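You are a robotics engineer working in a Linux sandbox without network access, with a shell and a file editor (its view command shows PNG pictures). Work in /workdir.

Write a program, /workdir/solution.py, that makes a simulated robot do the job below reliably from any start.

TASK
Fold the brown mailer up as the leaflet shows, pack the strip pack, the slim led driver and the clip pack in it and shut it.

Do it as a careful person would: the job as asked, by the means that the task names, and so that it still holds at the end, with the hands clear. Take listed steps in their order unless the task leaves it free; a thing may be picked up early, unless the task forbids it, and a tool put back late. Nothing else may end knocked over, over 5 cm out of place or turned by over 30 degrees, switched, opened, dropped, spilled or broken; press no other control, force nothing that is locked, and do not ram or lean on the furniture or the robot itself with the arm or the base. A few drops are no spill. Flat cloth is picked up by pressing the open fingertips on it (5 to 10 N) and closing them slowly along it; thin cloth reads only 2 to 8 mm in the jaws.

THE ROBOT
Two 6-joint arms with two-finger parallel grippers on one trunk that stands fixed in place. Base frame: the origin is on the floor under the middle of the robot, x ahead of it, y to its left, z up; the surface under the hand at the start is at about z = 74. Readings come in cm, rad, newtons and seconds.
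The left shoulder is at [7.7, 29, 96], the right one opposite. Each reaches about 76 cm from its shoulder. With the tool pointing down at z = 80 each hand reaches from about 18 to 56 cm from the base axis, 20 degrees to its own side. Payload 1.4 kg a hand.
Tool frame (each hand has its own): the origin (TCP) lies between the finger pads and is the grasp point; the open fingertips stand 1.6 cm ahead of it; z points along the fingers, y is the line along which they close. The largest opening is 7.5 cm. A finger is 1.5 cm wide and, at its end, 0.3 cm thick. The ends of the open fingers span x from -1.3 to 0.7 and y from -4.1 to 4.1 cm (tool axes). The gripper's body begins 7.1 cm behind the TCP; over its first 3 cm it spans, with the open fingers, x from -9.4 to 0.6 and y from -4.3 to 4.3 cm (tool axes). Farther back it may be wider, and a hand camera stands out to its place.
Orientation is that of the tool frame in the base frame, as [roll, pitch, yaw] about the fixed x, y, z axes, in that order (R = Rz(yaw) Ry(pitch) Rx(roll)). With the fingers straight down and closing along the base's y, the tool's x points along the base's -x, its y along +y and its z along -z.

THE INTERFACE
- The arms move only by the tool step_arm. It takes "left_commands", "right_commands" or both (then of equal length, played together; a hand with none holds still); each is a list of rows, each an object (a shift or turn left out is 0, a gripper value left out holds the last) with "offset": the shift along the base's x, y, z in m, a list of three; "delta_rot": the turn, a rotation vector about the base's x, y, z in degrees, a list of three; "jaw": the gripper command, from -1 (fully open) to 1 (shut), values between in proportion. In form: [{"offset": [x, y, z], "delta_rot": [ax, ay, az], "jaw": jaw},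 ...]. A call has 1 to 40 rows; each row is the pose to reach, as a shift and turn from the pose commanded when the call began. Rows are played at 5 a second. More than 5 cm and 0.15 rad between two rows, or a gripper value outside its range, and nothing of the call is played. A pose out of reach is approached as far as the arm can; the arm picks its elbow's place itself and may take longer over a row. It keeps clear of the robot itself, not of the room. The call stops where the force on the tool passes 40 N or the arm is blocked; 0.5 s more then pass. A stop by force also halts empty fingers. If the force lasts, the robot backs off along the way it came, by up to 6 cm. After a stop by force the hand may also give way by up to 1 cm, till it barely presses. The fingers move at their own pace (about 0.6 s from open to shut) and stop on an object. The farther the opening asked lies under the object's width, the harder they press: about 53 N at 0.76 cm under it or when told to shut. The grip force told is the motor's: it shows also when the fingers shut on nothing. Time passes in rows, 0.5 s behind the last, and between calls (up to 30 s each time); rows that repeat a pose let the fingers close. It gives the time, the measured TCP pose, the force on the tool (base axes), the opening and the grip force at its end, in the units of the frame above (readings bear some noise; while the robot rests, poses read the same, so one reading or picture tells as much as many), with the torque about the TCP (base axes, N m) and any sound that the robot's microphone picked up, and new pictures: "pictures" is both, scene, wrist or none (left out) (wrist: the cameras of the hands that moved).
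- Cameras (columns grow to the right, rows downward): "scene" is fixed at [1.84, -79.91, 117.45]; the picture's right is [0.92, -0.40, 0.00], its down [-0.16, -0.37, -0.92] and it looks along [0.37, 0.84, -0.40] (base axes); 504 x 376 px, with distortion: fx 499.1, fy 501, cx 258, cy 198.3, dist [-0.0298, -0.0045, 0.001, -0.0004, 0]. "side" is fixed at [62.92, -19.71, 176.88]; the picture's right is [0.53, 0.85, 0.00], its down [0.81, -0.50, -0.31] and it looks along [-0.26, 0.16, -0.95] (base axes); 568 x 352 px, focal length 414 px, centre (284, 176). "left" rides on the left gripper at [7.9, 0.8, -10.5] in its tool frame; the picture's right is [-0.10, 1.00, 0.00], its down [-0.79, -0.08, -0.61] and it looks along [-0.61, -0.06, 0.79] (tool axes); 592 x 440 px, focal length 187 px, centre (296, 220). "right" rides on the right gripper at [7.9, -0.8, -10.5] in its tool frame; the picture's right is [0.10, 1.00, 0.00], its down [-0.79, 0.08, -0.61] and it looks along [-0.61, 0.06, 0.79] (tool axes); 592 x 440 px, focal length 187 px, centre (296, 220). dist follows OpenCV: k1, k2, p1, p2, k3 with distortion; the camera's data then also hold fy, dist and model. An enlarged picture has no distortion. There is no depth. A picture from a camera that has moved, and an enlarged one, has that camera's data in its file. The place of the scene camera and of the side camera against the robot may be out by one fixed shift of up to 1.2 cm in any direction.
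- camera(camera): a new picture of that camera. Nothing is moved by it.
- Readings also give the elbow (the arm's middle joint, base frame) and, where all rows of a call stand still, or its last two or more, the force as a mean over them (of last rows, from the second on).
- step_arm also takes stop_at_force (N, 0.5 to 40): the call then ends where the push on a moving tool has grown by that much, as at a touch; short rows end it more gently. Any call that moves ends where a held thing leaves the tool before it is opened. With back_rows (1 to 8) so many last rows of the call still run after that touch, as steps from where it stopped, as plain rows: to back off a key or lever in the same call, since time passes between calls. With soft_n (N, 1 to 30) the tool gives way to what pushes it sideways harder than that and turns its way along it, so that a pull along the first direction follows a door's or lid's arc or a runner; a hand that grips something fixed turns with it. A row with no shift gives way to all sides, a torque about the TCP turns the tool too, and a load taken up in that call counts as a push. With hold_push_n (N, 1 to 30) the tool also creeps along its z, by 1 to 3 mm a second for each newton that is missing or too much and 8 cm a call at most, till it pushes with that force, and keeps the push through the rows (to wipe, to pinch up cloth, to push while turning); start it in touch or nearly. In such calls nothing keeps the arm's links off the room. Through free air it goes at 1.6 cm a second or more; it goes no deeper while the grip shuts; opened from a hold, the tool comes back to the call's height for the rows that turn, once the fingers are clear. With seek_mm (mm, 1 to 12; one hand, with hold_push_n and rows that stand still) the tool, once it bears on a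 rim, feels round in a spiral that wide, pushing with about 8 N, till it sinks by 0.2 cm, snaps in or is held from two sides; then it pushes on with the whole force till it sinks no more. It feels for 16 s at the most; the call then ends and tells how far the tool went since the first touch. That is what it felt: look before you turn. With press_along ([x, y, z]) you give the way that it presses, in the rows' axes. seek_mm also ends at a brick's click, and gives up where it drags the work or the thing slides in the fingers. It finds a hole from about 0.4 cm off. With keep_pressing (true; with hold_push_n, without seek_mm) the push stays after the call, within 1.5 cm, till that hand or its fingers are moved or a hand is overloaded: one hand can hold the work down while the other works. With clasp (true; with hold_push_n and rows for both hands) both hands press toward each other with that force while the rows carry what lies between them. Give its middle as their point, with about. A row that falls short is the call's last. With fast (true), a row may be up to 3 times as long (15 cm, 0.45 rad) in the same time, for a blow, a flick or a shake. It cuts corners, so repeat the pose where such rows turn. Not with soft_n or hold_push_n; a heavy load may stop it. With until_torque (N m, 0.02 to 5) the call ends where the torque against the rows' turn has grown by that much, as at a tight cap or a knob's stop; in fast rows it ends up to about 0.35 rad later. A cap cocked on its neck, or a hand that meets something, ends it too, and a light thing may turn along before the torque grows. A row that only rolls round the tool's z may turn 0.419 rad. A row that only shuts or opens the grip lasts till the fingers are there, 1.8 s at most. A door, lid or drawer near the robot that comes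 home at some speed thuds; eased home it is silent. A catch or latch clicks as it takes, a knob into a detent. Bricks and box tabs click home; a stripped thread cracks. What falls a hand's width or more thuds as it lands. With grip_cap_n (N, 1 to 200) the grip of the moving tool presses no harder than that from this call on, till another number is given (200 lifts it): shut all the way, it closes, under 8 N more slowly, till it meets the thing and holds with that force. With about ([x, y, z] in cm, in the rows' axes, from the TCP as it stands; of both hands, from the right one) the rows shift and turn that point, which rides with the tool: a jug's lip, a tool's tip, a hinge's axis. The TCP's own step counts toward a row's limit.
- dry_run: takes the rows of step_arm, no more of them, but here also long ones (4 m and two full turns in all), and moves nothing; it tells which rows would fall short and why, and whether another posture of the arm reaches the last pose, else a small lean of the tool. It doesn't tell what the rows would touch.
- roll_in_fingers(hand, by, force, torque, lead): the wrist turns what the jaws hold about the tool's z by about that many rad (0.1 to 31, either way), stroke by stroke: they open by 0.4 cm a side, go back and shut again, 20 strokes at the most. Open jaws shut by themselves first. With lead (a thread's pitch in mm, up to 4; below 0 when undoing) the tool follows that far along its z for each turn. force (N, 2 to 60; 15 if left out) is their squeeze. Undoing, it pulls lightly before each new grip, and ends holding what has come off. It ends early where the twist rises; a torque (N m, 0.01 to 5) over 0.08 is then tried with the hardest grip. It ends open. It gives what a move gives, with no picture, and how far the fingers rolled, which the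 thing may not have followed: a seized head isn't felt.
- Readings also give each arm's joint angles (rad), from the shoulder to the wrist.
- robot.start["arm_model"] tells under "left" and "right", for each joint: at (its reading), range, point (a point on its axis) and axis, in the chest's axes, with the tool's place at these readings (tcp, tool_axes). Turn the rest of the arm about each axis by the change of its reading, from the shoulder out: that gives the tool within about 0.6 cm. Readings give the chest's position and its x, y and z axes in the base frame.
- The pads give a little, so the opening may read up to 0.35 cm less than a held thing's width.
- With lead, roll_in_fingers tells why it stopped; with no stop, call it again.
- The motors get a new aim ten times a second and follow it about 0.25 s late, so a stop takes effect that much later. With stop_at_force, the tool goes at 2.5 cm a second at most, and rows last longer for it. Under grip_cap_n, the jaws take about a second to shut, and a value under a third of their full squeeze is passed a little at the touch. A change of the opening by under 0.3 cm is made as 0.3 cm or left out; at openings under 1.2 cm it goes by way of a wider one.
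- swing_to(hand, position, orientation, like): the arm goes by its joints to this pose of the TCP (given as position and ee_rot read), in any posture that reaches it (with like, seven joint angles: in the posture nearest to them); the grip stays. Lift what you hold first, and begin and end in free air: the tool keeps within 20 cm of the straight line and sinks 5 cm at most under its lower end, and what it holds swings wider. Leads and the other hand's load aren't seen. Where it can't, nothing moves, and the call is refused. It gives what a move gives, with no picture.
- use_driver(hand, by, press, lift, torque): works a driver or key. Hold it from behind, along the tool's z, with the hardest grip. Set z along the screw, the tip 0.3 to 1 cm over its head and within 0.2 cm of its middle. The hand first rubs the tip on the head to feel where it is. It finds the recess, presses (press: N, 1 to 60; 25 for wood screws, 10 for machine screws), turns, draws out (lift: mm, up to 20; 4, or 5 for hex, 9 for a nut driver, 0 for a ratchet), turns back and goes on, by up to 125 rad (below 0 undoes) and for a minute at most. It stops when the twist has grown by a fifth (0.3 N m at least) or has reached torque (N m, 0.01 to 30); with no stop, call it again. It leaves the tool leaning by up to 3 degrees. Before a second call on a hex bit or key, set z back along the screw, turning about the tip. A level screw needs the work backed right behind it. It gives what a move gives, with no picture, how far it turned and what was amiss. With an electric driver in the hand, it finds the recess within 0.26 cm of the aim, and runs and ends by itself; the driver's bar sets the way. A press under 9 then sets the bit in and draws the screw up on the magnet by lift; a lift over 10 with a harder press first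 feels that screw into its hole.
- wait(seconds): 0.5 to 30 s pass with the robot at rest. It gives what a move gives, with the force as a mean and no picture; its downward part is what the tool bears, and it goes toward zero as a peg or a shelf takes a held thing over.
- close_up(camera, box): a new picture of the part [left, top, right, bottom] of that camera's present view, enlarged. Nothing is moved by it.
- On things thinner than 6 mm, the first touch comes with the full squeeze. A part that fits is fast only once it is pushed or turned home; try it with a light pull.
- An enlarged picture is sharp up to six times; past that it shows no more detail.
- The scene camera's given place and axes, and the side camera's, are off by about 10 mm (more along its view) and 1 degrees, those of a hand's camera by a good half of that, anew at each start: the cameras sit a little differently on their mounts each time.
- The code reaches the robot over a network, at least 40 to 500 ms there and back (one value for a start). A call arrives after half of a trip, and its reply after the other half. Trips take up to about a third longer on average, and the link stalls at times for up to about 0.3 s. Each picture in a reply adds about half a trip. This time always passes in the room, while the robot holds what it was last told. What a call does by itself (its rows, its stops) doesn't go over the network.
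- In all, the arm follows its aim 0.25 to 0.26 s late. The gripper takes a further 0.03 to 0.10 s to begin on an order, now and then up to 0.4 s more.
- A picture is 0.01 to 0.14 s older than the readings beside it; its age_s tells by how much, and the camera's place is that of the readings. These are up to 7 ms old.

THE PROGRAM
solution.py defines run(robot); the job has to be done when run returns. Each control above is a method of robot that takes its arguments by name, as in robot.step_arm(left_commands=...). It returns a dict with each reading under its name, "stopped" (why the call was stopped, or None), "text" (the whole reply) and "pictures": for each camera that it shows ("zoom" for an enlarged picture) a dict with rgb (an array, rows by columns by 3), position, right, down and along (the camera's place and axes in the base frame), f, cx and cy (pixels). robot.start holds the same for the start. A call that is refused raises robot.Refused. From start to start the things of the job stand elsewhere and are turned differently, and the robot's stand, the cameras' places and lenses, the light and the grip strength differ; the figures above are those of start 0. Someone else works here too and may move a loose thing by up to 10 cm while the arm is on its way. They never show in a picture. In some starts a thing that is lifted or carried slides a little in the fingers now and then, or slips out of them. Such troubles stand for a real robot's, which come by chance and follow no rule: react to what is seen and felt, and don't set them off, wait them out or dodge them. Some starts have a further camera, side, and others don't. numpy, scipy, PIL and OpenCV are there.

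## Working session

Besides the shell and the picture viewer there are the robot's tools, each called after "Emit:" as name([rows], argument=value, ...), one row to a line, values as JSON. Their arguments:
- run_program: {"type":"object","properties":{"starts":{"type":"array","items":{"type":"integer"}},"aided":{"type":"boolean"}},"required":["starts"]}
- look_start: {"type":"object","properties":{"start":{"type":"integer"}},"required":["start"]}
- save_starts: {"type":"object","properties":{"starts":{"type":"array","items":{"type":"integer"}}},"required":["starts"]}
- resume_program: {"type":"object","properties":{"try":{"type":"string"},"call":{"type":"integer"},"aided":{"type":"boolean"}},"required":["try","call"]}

Start 0 reads:
clock: 0.0
left_position: [31.09, 12.16, 95.2]
left_ee_rot: [-3.135, 0.002, 3.136]
left_force: [-0.8, 0.4, 0.3]
left_ft_torque: [0.01, -0.02, 0.0]
left_width: 7.5
left_grasp_force: 0.0
left_joint angles: [0.543, 0.278, 0.0, 1.62, 1.241, 1.566, 0.538]
left_elbow: [13.89, 25.19, 121.41]
right_position: [26.43, -6.79, 97.33]
right_ee_rot: [3.135, 0.0, -3.136]
right_force: [-0.8, -1.3, 0.3]
right_ft_torque: [0.01, -0.02, -0.03]
right_width: 7.5
right_grasp_force: 0.0
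right_joint angles: [0.749, 0.255, 0.0, 1.564, 1.318, 1.566, 0.744]
right_elbow: [12.31, -24.08, 121.5]
chest position: [0.01, -0.0, 96.02]
chest axes: [[1.0, -0.0002, 0.0], [0.0002, 1.0, 0.0], [0.0, 0.0, 1.0]]
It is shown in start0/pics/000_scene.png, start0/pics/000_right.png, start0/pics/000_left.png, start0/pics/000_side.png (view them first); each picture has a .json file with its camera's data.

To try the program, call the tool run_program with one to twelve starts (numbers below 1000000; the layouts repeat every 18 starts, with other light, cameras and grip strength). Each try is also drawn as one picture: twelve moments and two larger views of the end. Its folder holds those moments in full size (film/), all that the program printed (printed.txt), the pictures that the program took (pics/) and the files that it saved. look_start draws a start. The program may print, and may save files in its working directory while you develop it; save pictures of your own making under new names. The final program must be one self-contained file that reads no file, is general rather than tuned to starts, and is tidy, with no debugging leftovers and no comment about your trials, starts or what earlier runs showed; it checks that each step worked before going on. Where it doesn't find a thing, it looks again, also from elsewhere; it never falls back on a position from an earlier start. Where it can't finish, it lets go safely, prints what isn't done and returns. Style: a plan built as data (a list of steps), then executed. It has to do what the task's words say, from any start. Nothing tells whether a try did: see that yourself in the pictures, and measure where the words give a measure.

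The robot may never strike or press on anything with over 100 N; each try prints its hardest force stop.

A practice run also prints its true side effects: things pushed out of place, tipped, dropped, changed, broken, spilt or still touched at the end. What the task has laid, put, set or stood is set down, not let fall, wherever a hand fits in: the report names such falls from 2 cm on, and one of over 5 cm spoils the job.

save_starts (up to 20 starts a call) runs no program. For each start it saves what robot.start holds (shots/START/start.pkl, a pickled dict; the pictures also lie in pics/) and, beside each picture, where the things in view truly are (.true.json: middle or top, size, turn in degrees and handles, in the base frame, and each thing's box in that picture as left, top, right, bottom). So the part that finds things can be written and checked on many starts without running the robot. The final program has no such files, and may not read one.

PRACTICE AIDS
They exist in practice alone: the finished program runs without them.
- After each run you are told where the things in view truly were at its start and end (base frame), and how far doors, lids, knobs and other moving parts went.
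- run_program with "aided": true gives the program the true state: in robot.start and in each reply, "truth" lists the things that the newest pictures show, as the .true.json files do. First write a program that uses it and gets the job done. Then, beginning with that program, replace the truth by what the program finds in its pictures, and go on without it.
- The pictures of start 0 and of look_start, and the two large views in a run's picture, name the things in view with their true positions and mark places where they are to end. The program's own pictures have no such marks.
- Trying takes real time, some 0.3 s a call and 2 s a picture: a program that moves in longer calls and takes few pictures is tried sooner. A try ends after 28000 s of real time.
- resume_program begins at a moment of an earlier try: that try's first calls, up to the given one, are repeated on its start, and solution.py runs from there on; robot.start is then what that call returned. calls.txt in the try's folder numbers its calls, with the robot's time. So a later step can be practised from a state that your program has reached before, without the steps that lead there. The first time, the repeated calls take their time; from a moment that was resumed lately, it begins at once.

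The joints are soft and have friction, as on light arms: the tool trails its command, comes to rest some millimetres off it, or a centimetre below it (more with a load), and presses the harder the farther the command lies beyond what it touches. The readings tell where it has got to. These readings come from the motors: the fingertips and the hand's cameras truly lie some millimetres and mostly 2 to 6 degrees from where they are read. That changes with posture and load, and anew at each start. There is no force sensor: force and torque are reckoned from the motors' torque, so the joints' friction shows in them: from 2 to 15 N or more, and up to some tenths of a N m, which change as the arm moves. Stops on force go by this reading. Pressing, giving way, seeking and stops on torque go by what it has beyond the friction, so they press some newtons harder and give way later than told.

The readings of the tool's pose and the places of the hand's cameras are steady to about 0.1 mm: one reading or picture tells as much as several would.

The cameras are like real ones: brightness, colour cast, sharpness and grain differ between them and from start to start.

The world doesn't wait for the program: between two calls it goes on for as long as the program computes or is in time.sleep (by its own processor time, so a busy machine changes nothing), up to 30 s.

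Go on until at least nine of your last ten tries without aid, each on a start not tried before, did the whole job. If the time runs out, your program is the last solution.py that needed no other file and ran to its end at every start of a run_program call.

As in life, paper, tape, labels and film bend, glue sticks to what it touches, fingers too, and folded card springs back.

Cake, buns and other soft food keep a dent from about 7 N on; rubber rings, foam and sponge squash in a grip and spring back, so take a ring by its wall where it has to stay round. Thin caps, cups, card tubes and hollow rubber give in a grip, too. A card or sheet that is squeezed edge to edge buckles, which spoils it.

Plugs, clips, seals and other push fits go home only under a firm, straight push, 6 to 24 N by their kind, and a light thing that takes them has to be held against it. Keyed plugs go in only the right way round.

```bash
cd /workdir; ls -laR . | head -50; cat start0/pics/*.json; nproc; free -g; python3 -V
```

```text
.:
total 16
drwxr-xr-x  4 agent agent 4096 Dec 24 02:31 .
drwxr-xr-x 22 root  root  4096 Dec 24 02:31 ..
drwxr-xr-x  2 agent agent 4096 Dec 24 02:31 pics
drwxr-xr-x  3 agent agent 4096 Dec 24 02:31 start0

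./pics:
total 8
drwxr-xr-x 2 agent agent 4096 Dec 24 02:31 .
drwxr-xr-x 4 agent agent 4096 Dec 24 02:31 ..

./start0:
total 12
drwxr-xr-x 3 agent agent 4096 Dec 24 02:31 .
drwxr-xr-x 4 agent agent 4096 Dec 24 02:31 ..
drwxr-xr-x 2 agent agent 4096 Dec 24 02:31 pics

./start0/pics:
total 1344
drwxr-xr-x 2 agent agent   4096 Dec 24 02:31 .
drwxr-xr-x 3 agent agent   4096 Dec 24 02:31 ..
-rw-r--r-- 1 agent agent    195 Jan  1  1970 000_left.json
-rw-r--r-- 1 agent agent 326865 Jan  1  1970 000_left.png
-rw-r--r-- 1 agent agent    194 Jan  1  1970 000_right.json
-rw-r--r-- 1 agent agent 416263 Jan  1  1970 000_right.png
-rw-r--r-- 1 agent agent    271 Jan  1  1970 000_scene.json
-rw-r--r-- 1 agent agent 292636 Jan  1  1970 000_scene.png
-rw-r--r-- 1 agent agent    194 Jan  1  1970 000_side.json
-rw-r--r-- 1 agent agent 309623 Jan  1  1970 000_side.png
{"position": [23.13, 13.05, 105.7], "right": [0.1041, 0.9946, -0.0051], "down": [0.7863, -0.0792, 0.6127], "along": [0.609, -0.0678, -0.7903], "f": 187.2, "cx": 296.0, "cy": 220.0, "age_s": 0.04}{"position": [18.41, -7.69, 107.85], "right": [-0.0995, 0.995, 0.0088], "down": [0.7875, 0.0734, 0.6118], "along": [0.6082, 0.0678, -0.791], "f": 187.2, "cx": 296.0, "cy": 220.0, "age_s": 0.033}{"position": [1.84, -79.91, 117.45], "right": [0.9163, -0.4005, 0.0], "down": [-0.16, -0.3661, -0.9167], "along": [0.3671, 0.84, -0.3995], "f": 499.1, "cx": 258.0, "cy": 198.3, "fy": 501.0, "dist": [-0.0298, -0.0045, 0.001, -0.0004, 0], "model": "radial", "age_s": 0.079}{"position": [62.92, -19.71, 176.88], "right": [0.5268, 0.85, 0.0], "down": [0.8078, -0.5006, -0.3112], "along": [-0.2645, 0.1639, -0.9504], "f": 413.7, "cx": 284.0, "cy": 176.0, "age_s": 0.043}2
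               total        used        free      shared  buff/cache   available
Mem:               3           0           3           0           0           3
Swap:              0           0           0
Python 3.13.15
```

View /workdir/start0/pics/000_scene.png

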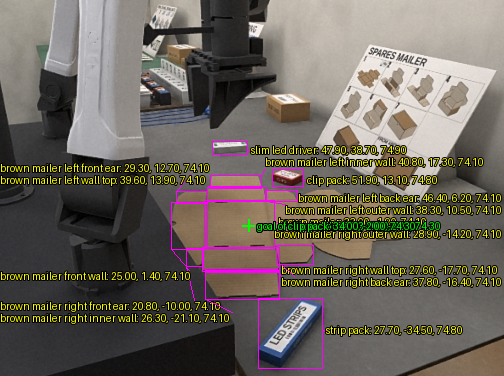

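View /workdir/start0/pics/000_right.png

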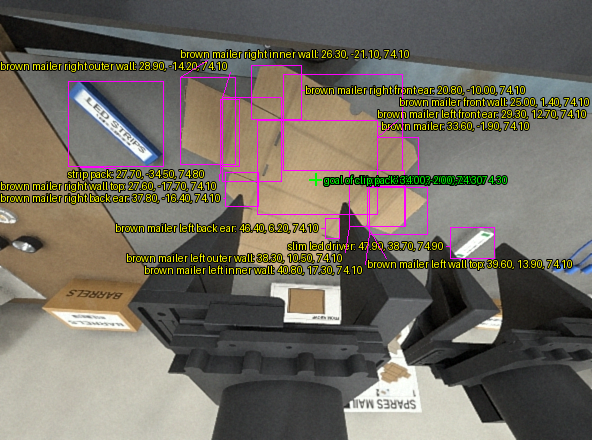

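View /workdir/start0/pics/000_left.png

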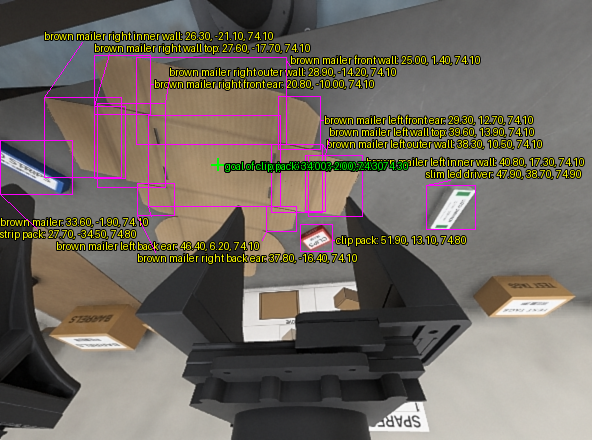

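View /workdir/start0/pics/000_side.png

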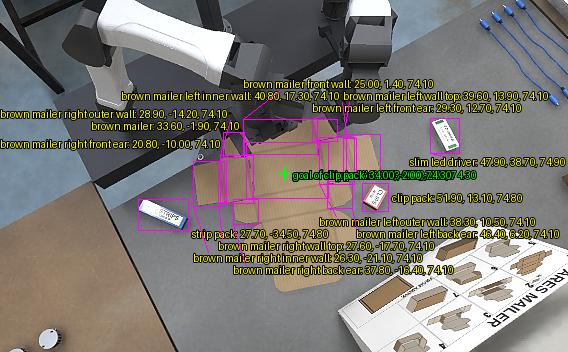

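Emit:
save_starts(starts=[0,1,2,3,4,5,6,7,8,9,10,11,12,13,14,15,16,17])

```text
shots/0: start.pkl, pics/000_scene.true.json, pics/000_right.true.json, pics/000_left.true.json, pics/000_side.true.json
shots/1: start.pkl, pics/000_scene.true.json, pics/000_right.true.json, pics/000_left.true.json, pics/000_side.true.json
shots/2: start.pkl, pics/000_scene.true.json, pics/000_right.true.json, pics/000_left.true.json, pics/000_side.true.json
shots/3: start.pkl, pics/000_scene.true.json, pics/000_right.true.json, pics/000_left.true.json, pics/000_side.true.json
shots/4: start.pkl, pics/000_scene.true.json, pics/000_right.true.json, pics/000_left.true.json, pics/000_side.true.json
shots/5: start.pkl, pics/000_scene.true.json, pics/000_right.true.json, pics/000_left.true.json, pics/000_side.true.json
shots/6: start.pkl, pics/000_scene.true.json, pics/000_right.true.json, pics/000_left.true.json, pics/000_side.true.json
shots/7: start.pkl, pics/000_scene.true.json, pics/000_right.true.json, pics/000_left.true.json, pics/000_side.true.json
shots/8: start.pkl, pics/000_scene.true.json, pics/000_right.true.json, pics/000_left.true.json, pics/000_side.true.json
shots/9: start.pkl, pics/000_scene.true.json, pics/000_right.true.json, pics/000_left.true.json, pics/000_side.true.json
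shots/10: start.pkl, pics/000_scene.true.json, pics/000_right.true.json, pics/000_left.true.json, pics/000_side.true.json
shots/11: start.pkl, pics/000_scene.true.json, pics/000_right.true.json, pics/000_left.true.json, pics/000_side.true.json
shots/12: start.pkl, pics/000_scene.true.json, pics/000_right.true.json, pics/000_left.true.json, pics/000_side.true.json
shots/13: start.pkl, pics/000_scene.true.json, pics/000_right.true.json, pics/000_left.true.json, pics/000_side.true.json
shots/14: start.pkl, pics/000_scene.true.json, pics/000_right.true.json, pics/000_left.true.json, pics/000_side.true.json
shots/15: start.pkl, pics/000_scene.true.json, pics/000_right.true.json, pics/000_left.true.json, pics/000_side.true.json
shots/16: start.pkl, pics/000_scene.true.json, pics/000_right.true.json, pics/000_left.true.json, pics/000_side.true.json
shots/17: start.pkl, pics/000_scene.true.json, pics/000_right.true.json, pics/000_left.true.json, pics/000_side.true.json
```

```bash
cd /workdir; ls -R shots/0; cat shots/0/pics/000_scene.true.json; echo; python3 -c "
import pickle
d=pickle.load(open('shots/0/start.pkl','rb'))
for k,v in d.items():
    if k=='pictures':
        for c,p in v.items(): print(c,{a:(b.shape if hasattr(b,'shape') else b) for a,b in p.items()})
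    else: print(k,':',v)
"; pip list 2>/dev/null
```

```text
shots/0:
pics
start.pkl

shots/0/pics:
000_left.json
000_left.png
000_left.true.json
000_right.json
000_right.png
000_right.true.json
000_scene.json
000_scene.png
000_scene.true.json
000_side.json
000_side.png
000_side.true.json
{"time_s": 0.0, "things": [{"name": "brown mailer", "centre": [33.6, -1.9, 74.1], "size": [19.6, 11.8, 0.3], "yaw": -111.0, "tilt": 0, "foot_top_z": [74.0, 74.3], "box": [204, 200, 274, 249]}, {"name": "strip pack", "centre": [27.7, -34.5, 74.8], "size": [12.2, 3.2, 1.6], "yaw": 35.0, "tilt": 0, "foot_top_z": [74.0, 75.6], "box": [258, 298, 322, 368]}, {"name": "brown mailer inside", "top": [34.0, -2.0, 74.3], "size": [15.2, 9.1], "yaw": -111.0}, {"name": "slim led driver", "centre": [47.9, 38.7, 74.9], "size": [8.8, 3.8, 1.8], "yaw": -11.0, "tilt": 0, "foot_top_z": [74.0, 75.8], "box": [212, 141, 247, 154]}, {"name": "clip pack", "centre": [51.9, 13.1, 74.8], "size": [5.6, 4.2, 1.7], "yaw": -64.0, "tilt": 0, "foot_top_z": [74.0, 75.7], "box": [272, 169, 303, 186]}, {"name": "brown mailer left front ear", "centre": [29.3, 12.7, 74.1], "handles": [[30.4, 14.5, 74.1]], "moves": "turns", "axis": [0.94, -0.35, 0.0], "pivot": [28.2, 10.3, 74.1], "now": -0.0, "shut_open": [90.0, 0.0], "box": [176, 191, 207, 203]}, {"name": "brown mailer left outer wall", "centre": [38.3, 10.5, 74.1], "moves": "turns", "axis": [0.94, -0.35, 0.0], "pivot": [37.1, 7.3, 74.1], "now": -0.0, "shut_open": [90.0, 0.0], "box": [207, 187, 266, 201]}, {"name": "brown mailer left wall top", "centre": [39.6, 13.9, 74.1], "moves": "turns", "axis": [0.94, -0.35, 0.0], "pivot": [39.4, 13.6, 74.1], "now": 0.0, "shut_open": [90.0, 0.0], "box": [210, 186, 261, 188]}, {"name": "brown mailer left inner wall", "centre": [40.8, 17.3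, 74.1], "handles": [[41.7, 19.7, 74.1]], "moves": "turns", "axis": [0.94, -0.35, 0.0], "pivot": [39.7, 14.2, 74.1], "now": 0.0, "shut_open": [90.0, 0.0], "box": [210, 175, 261, 187]}, {"name": "brown mailer right front ear", "centre": [20.8, -10.0, 74.1], "handles": [[20.4, -12.1, 74.1]], "moves": "turns", "axis": [-0.94, 0.35, 0.0], "pivot": [21.5, -7.4, 74.1], "now": -0.0, "shut_open": [90.0, 0.0], "box": [186, 248, 203, 266]}, {"name": "brown mailer right outer wall", "centre": [28.9, -14.2, 74.1], "moves": "turns", "axis": [-0.94, 0.35, 0.0], "pivot": [30.1, -11.1, 74.1], "now": -0.0, "shut_open": [90.0, 0.0], "box": [202, 247, 279, 271]}, {"name": "brown mailer front wall", "centre": [25.0, 1.4, 74.1], "moves": "turns", "axis": [0.35, 0.94, 0.0], "pivot": [28.1, 0.2, 74.1], "now": 0.0, "shut_open": [90.0, 0.0], "box": [171, 202, 207, 249]}, {"name": "brown mailer right wall top", "centre": [27.6, -17.7, 74.1], "moves": "turns", "axis": [-0.94, 0.35, 0.0], "pivot": [27.7, -17.3, 74.1], "now": 0.0, "shut_open": [90.0, 0.0], "box": [205, 268, 277, 272]}, {"name": "brown mailer left back ear", "centre": [46.4, 6.2, 74.1], "handles": [[46.8, 8.3, 74.1]], "moves": "turns", "axis": [0.94, -0.35, 0.0], "pivot": [45.7, 3.7, 74.1], "now": 0.0, "shut_open": [90.0, 0.0], "box": [265, 190, 297, 201]}, {"name": "brown mailer right inner wall", "centre": [26.3, -21.1, 74.1], "handles": [[25.4, -23.4, 74.1]], "moves": "turns", "axis": [-0.94, 0.35, 0.0], "pivot": [27.5, -18.0, 74.1], "now": 0.0, "shut_open": [90.0, 0.0], "box": [205, 270, 279, 299]}, {"name": "brown mailer right back ear", "centre": [37.8, -16.4, 74.1], "handles": [[36.7, -18.2, 74.1]], "moves": "turns", "axis": [-0.94, 0.35, 0.0], "pivot": [38.9, -14.0, 74.1], "now": 0.0, "shut_open": [90.0, 0.0], "box": [276, 245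, 313, 264]}]}
stopped : None
text : clock: 0.0
left_position: [31.09, 12.16, 95.2]
left_ee_rot: [-3.135, 0.002, 3.136]
left_force: [-0.8, 0.4, 0.3]
left_ft_torque: [0.01, -0.02, 0.0]
left_width: 7.5
left_grasp_force: 0.0
left_joint angles: [0.543, 0.278, 0.0, 1.62, 1.241, 1.566, 0.538]
left_elbow: [13.89, 25.19, 121.41]
right_position: [26.43, -6.79, 97.33]
right_ee_rot: [3.135, 0.0, -3.136]
right_force: [-0.8, -1.3, 0.3]
right_ft_torque: [0.01, -0.02, -0.03]
right_width: 7.5
right_grasp_force: 0.0
right_joint angles: [0.749, 0.255, 0.0, 1.564, 1.318, 1.566, 0.744]
right_elbow: [12.31, -24.08, 121.5]
chest position: [0.01, -0.0, 96.02]
chest axes: [[1.0, -0.0002, 0.0], [0.0002, 1.0, 0.0], [0.0, 0.0, 1.0]]
clock : 0.0
left_position : [31.09, 12.16, 95.2]
left_ee_rot : [-3.135, 0.002, 3.136]
left_force : [-0.8, 0.4, 0.3]
left_ft_torque : [0.01, -0.02, 0.0]
left_width : 7.5
left_grasp_force : 0.0
left_joint angles : [0.543, 0.278, 0.0, 1.62, 1.241, 1.566, 0.538]
left_elbow : [13.89, 25.19, 121.41]
right_position : [26.43, -6.79, 97.33]
right_ee_rot : [3.135, 0.0, -3.136]
right_force : [-0.8, -1.3, 0.3]
right_ft_torque : [0.01, -0.02, -0.03]
right_width : 7.5
right_grasp_force : 0.0
right_joint angles : [0.749, 0.255, 0.0, 1.564, 1.318, 1.566, 0.744]
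right_elbow : [12.31, -24.08, 121.5]
chest position : [0.01, -0.0, 96.02]
chest axes : [[1.0, -0.0002, 0.0], [0.0002, 1.0, 0.0], [0.0, 0.0, 1.0]]
scene {'position': (3,), 'right': (3,), 'down': (3,), 'along': (3,), 'f': 499.1, 'cx': 258.0, 'cy': 198.3, 'fy': 501.0, 'dist': (5,), 'model': 'radial', 'age_s': 0.079, 'rgb': (376, 504, 3)}
right {'position': (3,), 'right': (3,), 'down': (3,), 'along': (3,), 'f': 187.2, 'cx': 296.0, 'cy': 220.0, 'age_s': 0.033, 'rgb': (440, 592, 3)}
left {'position': (3,), 'right': (3,), 'down': (3,), 'along': (3,), 'f': 187.2, 'cx': 296.0, 'cy': 220.0, 'age_s': 0.04, 'rgb': (440, 592, 3)}
side {'position': (3,), 'right': (3,), 'down': (3,), 'along': (3,), 'f': 413.7, 'cx': 284.0, 'cy': 176.0, 'age_s': 0.043, 'rgb': (352, 568, 3)}
arm_model : {'left': {'at': [0.54227, 0.27786, 0.0, 1.61879, 1.24058, 1.56591, 0.53809], 'range': [[-2.58309, 3.01942], [-1.53589, 2.05949], [0.0, 0.0], [0.03491, 3.05433], [-1.53589, 1.53589], [0.03491, 3.10669], [-2.05949, 2.05949]], 'point': [[6.0, 30.0, -4.09], [7.71, 28.97, 0.0], [7.71, 28.97, 0.0], [13.92, 25.23, 25.39], [35.44, 12.26, 23.23], [38.85, 10.2, 15.84], [35.47, 12.22, 12.3]], 'axis': [[0.0, 0.0, -1.0], [0.5161, 0.8565, 0.0], [0.0, 0.0, 0.0], [0.5161, 0.8565, 0.0], [0.5161, 0.8565, 0.0], [0.8565, -0.5161, 0.0043], [-0.0012, 0.0064, 1.0]], 'slides': [False, False, False, False, False, False, False], 'tcp': [31.09, 12.15, -0.81], 'tool_axes': [[-1.0, 0.0043, -0.0012], [0.0043, 1.0, -0.0064], [0.0012, -0.0064, -1.0]]}, 'right': {'at': [0.74892, 0.25482, 0.0, 1.56399, 1.31807, 1.56486, 0.74421], 'range': [[-2.58309, 3.01942], [-1.53589, 2.05949], [0.0, 0.0], [0.03491, 3.05433], [-1.53589, 1.53589], [0.03491, 3.10669], [-2.05949, 2.05949]], 'point': [[6.0, -30.0, -4.09], [7.46, -28.64, 0.0], [7.46, -28.64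, 0.0], [12.34, -24.11, 25.55], [30.81, -6.93, 25.35], [33.73, -4.22, 17.97], [30.84, -6.88, 14.42]], 'axis': [[0.0, 0.0, 1.0], [-0.6809, 0.7324, 0.0], [0.0, 0.0, 0.0], [-0.6809, 0.7324, 0.0], [-0.6809, 0.7324, 0.0], [-0.7324, -0.6809, -0.0048], [-0.0005, 0.0076, -1.0]], 'slides': [False, False, False, False, False, False, False], 'tcp': [26.43, -6.8, 1.32], 'tool_axes': [[-1.0, -0.0047, 0.0004], [-0.0047, 1.0, 0.0076], [-0.0005, 0.0076, -1.0]]}}
```

```bash
cd /workdir; mkdir -p tmp; cat > tmp/mont.py <<'E'
import sys,pickle,numpy as np,cv2
def mont(ims,cols,scale=1.0):
    h=max(i.shape[0] for i in ims);w=max(i.shape[1] for i in ims)
    rows=(len(ims)+cols-1)//cols
    M=np.zeros((rows*h,cols*w,3),np.uint8)
    for k,i in enumerate(ims):
        M[(k//cols)*h:(k//cols)*h+i.shape[0],(k%cols)*w:(k%cols)*w+i.shape[1]]=i
    if scale!=1: M=cv2.resize(M,None,fx=scale,fy=scale,interpolation=cv2.INTER_AREA if scale<1 else cv2.INTER_CUBIC)
    return M
E
python3 - <<'E'
import sys;sys.path.insert(0,'tmp')
from mont import *
ims=[cv2.imread(f'shots/0/pics/000_{c}.png') for c in ['scene','side','left','right']]
cv2.imwrite('tmp/a.png',mont(ims,2,1.6))
ims=[]
for s in range(18):
    i=cv2.imread(f'shots/{s}/pics/000_scene.png'); cv2.putText(i,str(s),(5,25),0,0.9,(0,255,255),2); ims.append(i)
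cv2.imwrite('tmp/b.png',mont(ims[:9],3)); cv2.imwrite('tmp/c.png',mont(ims[9:],3))
E
```

```text
(no output)
```

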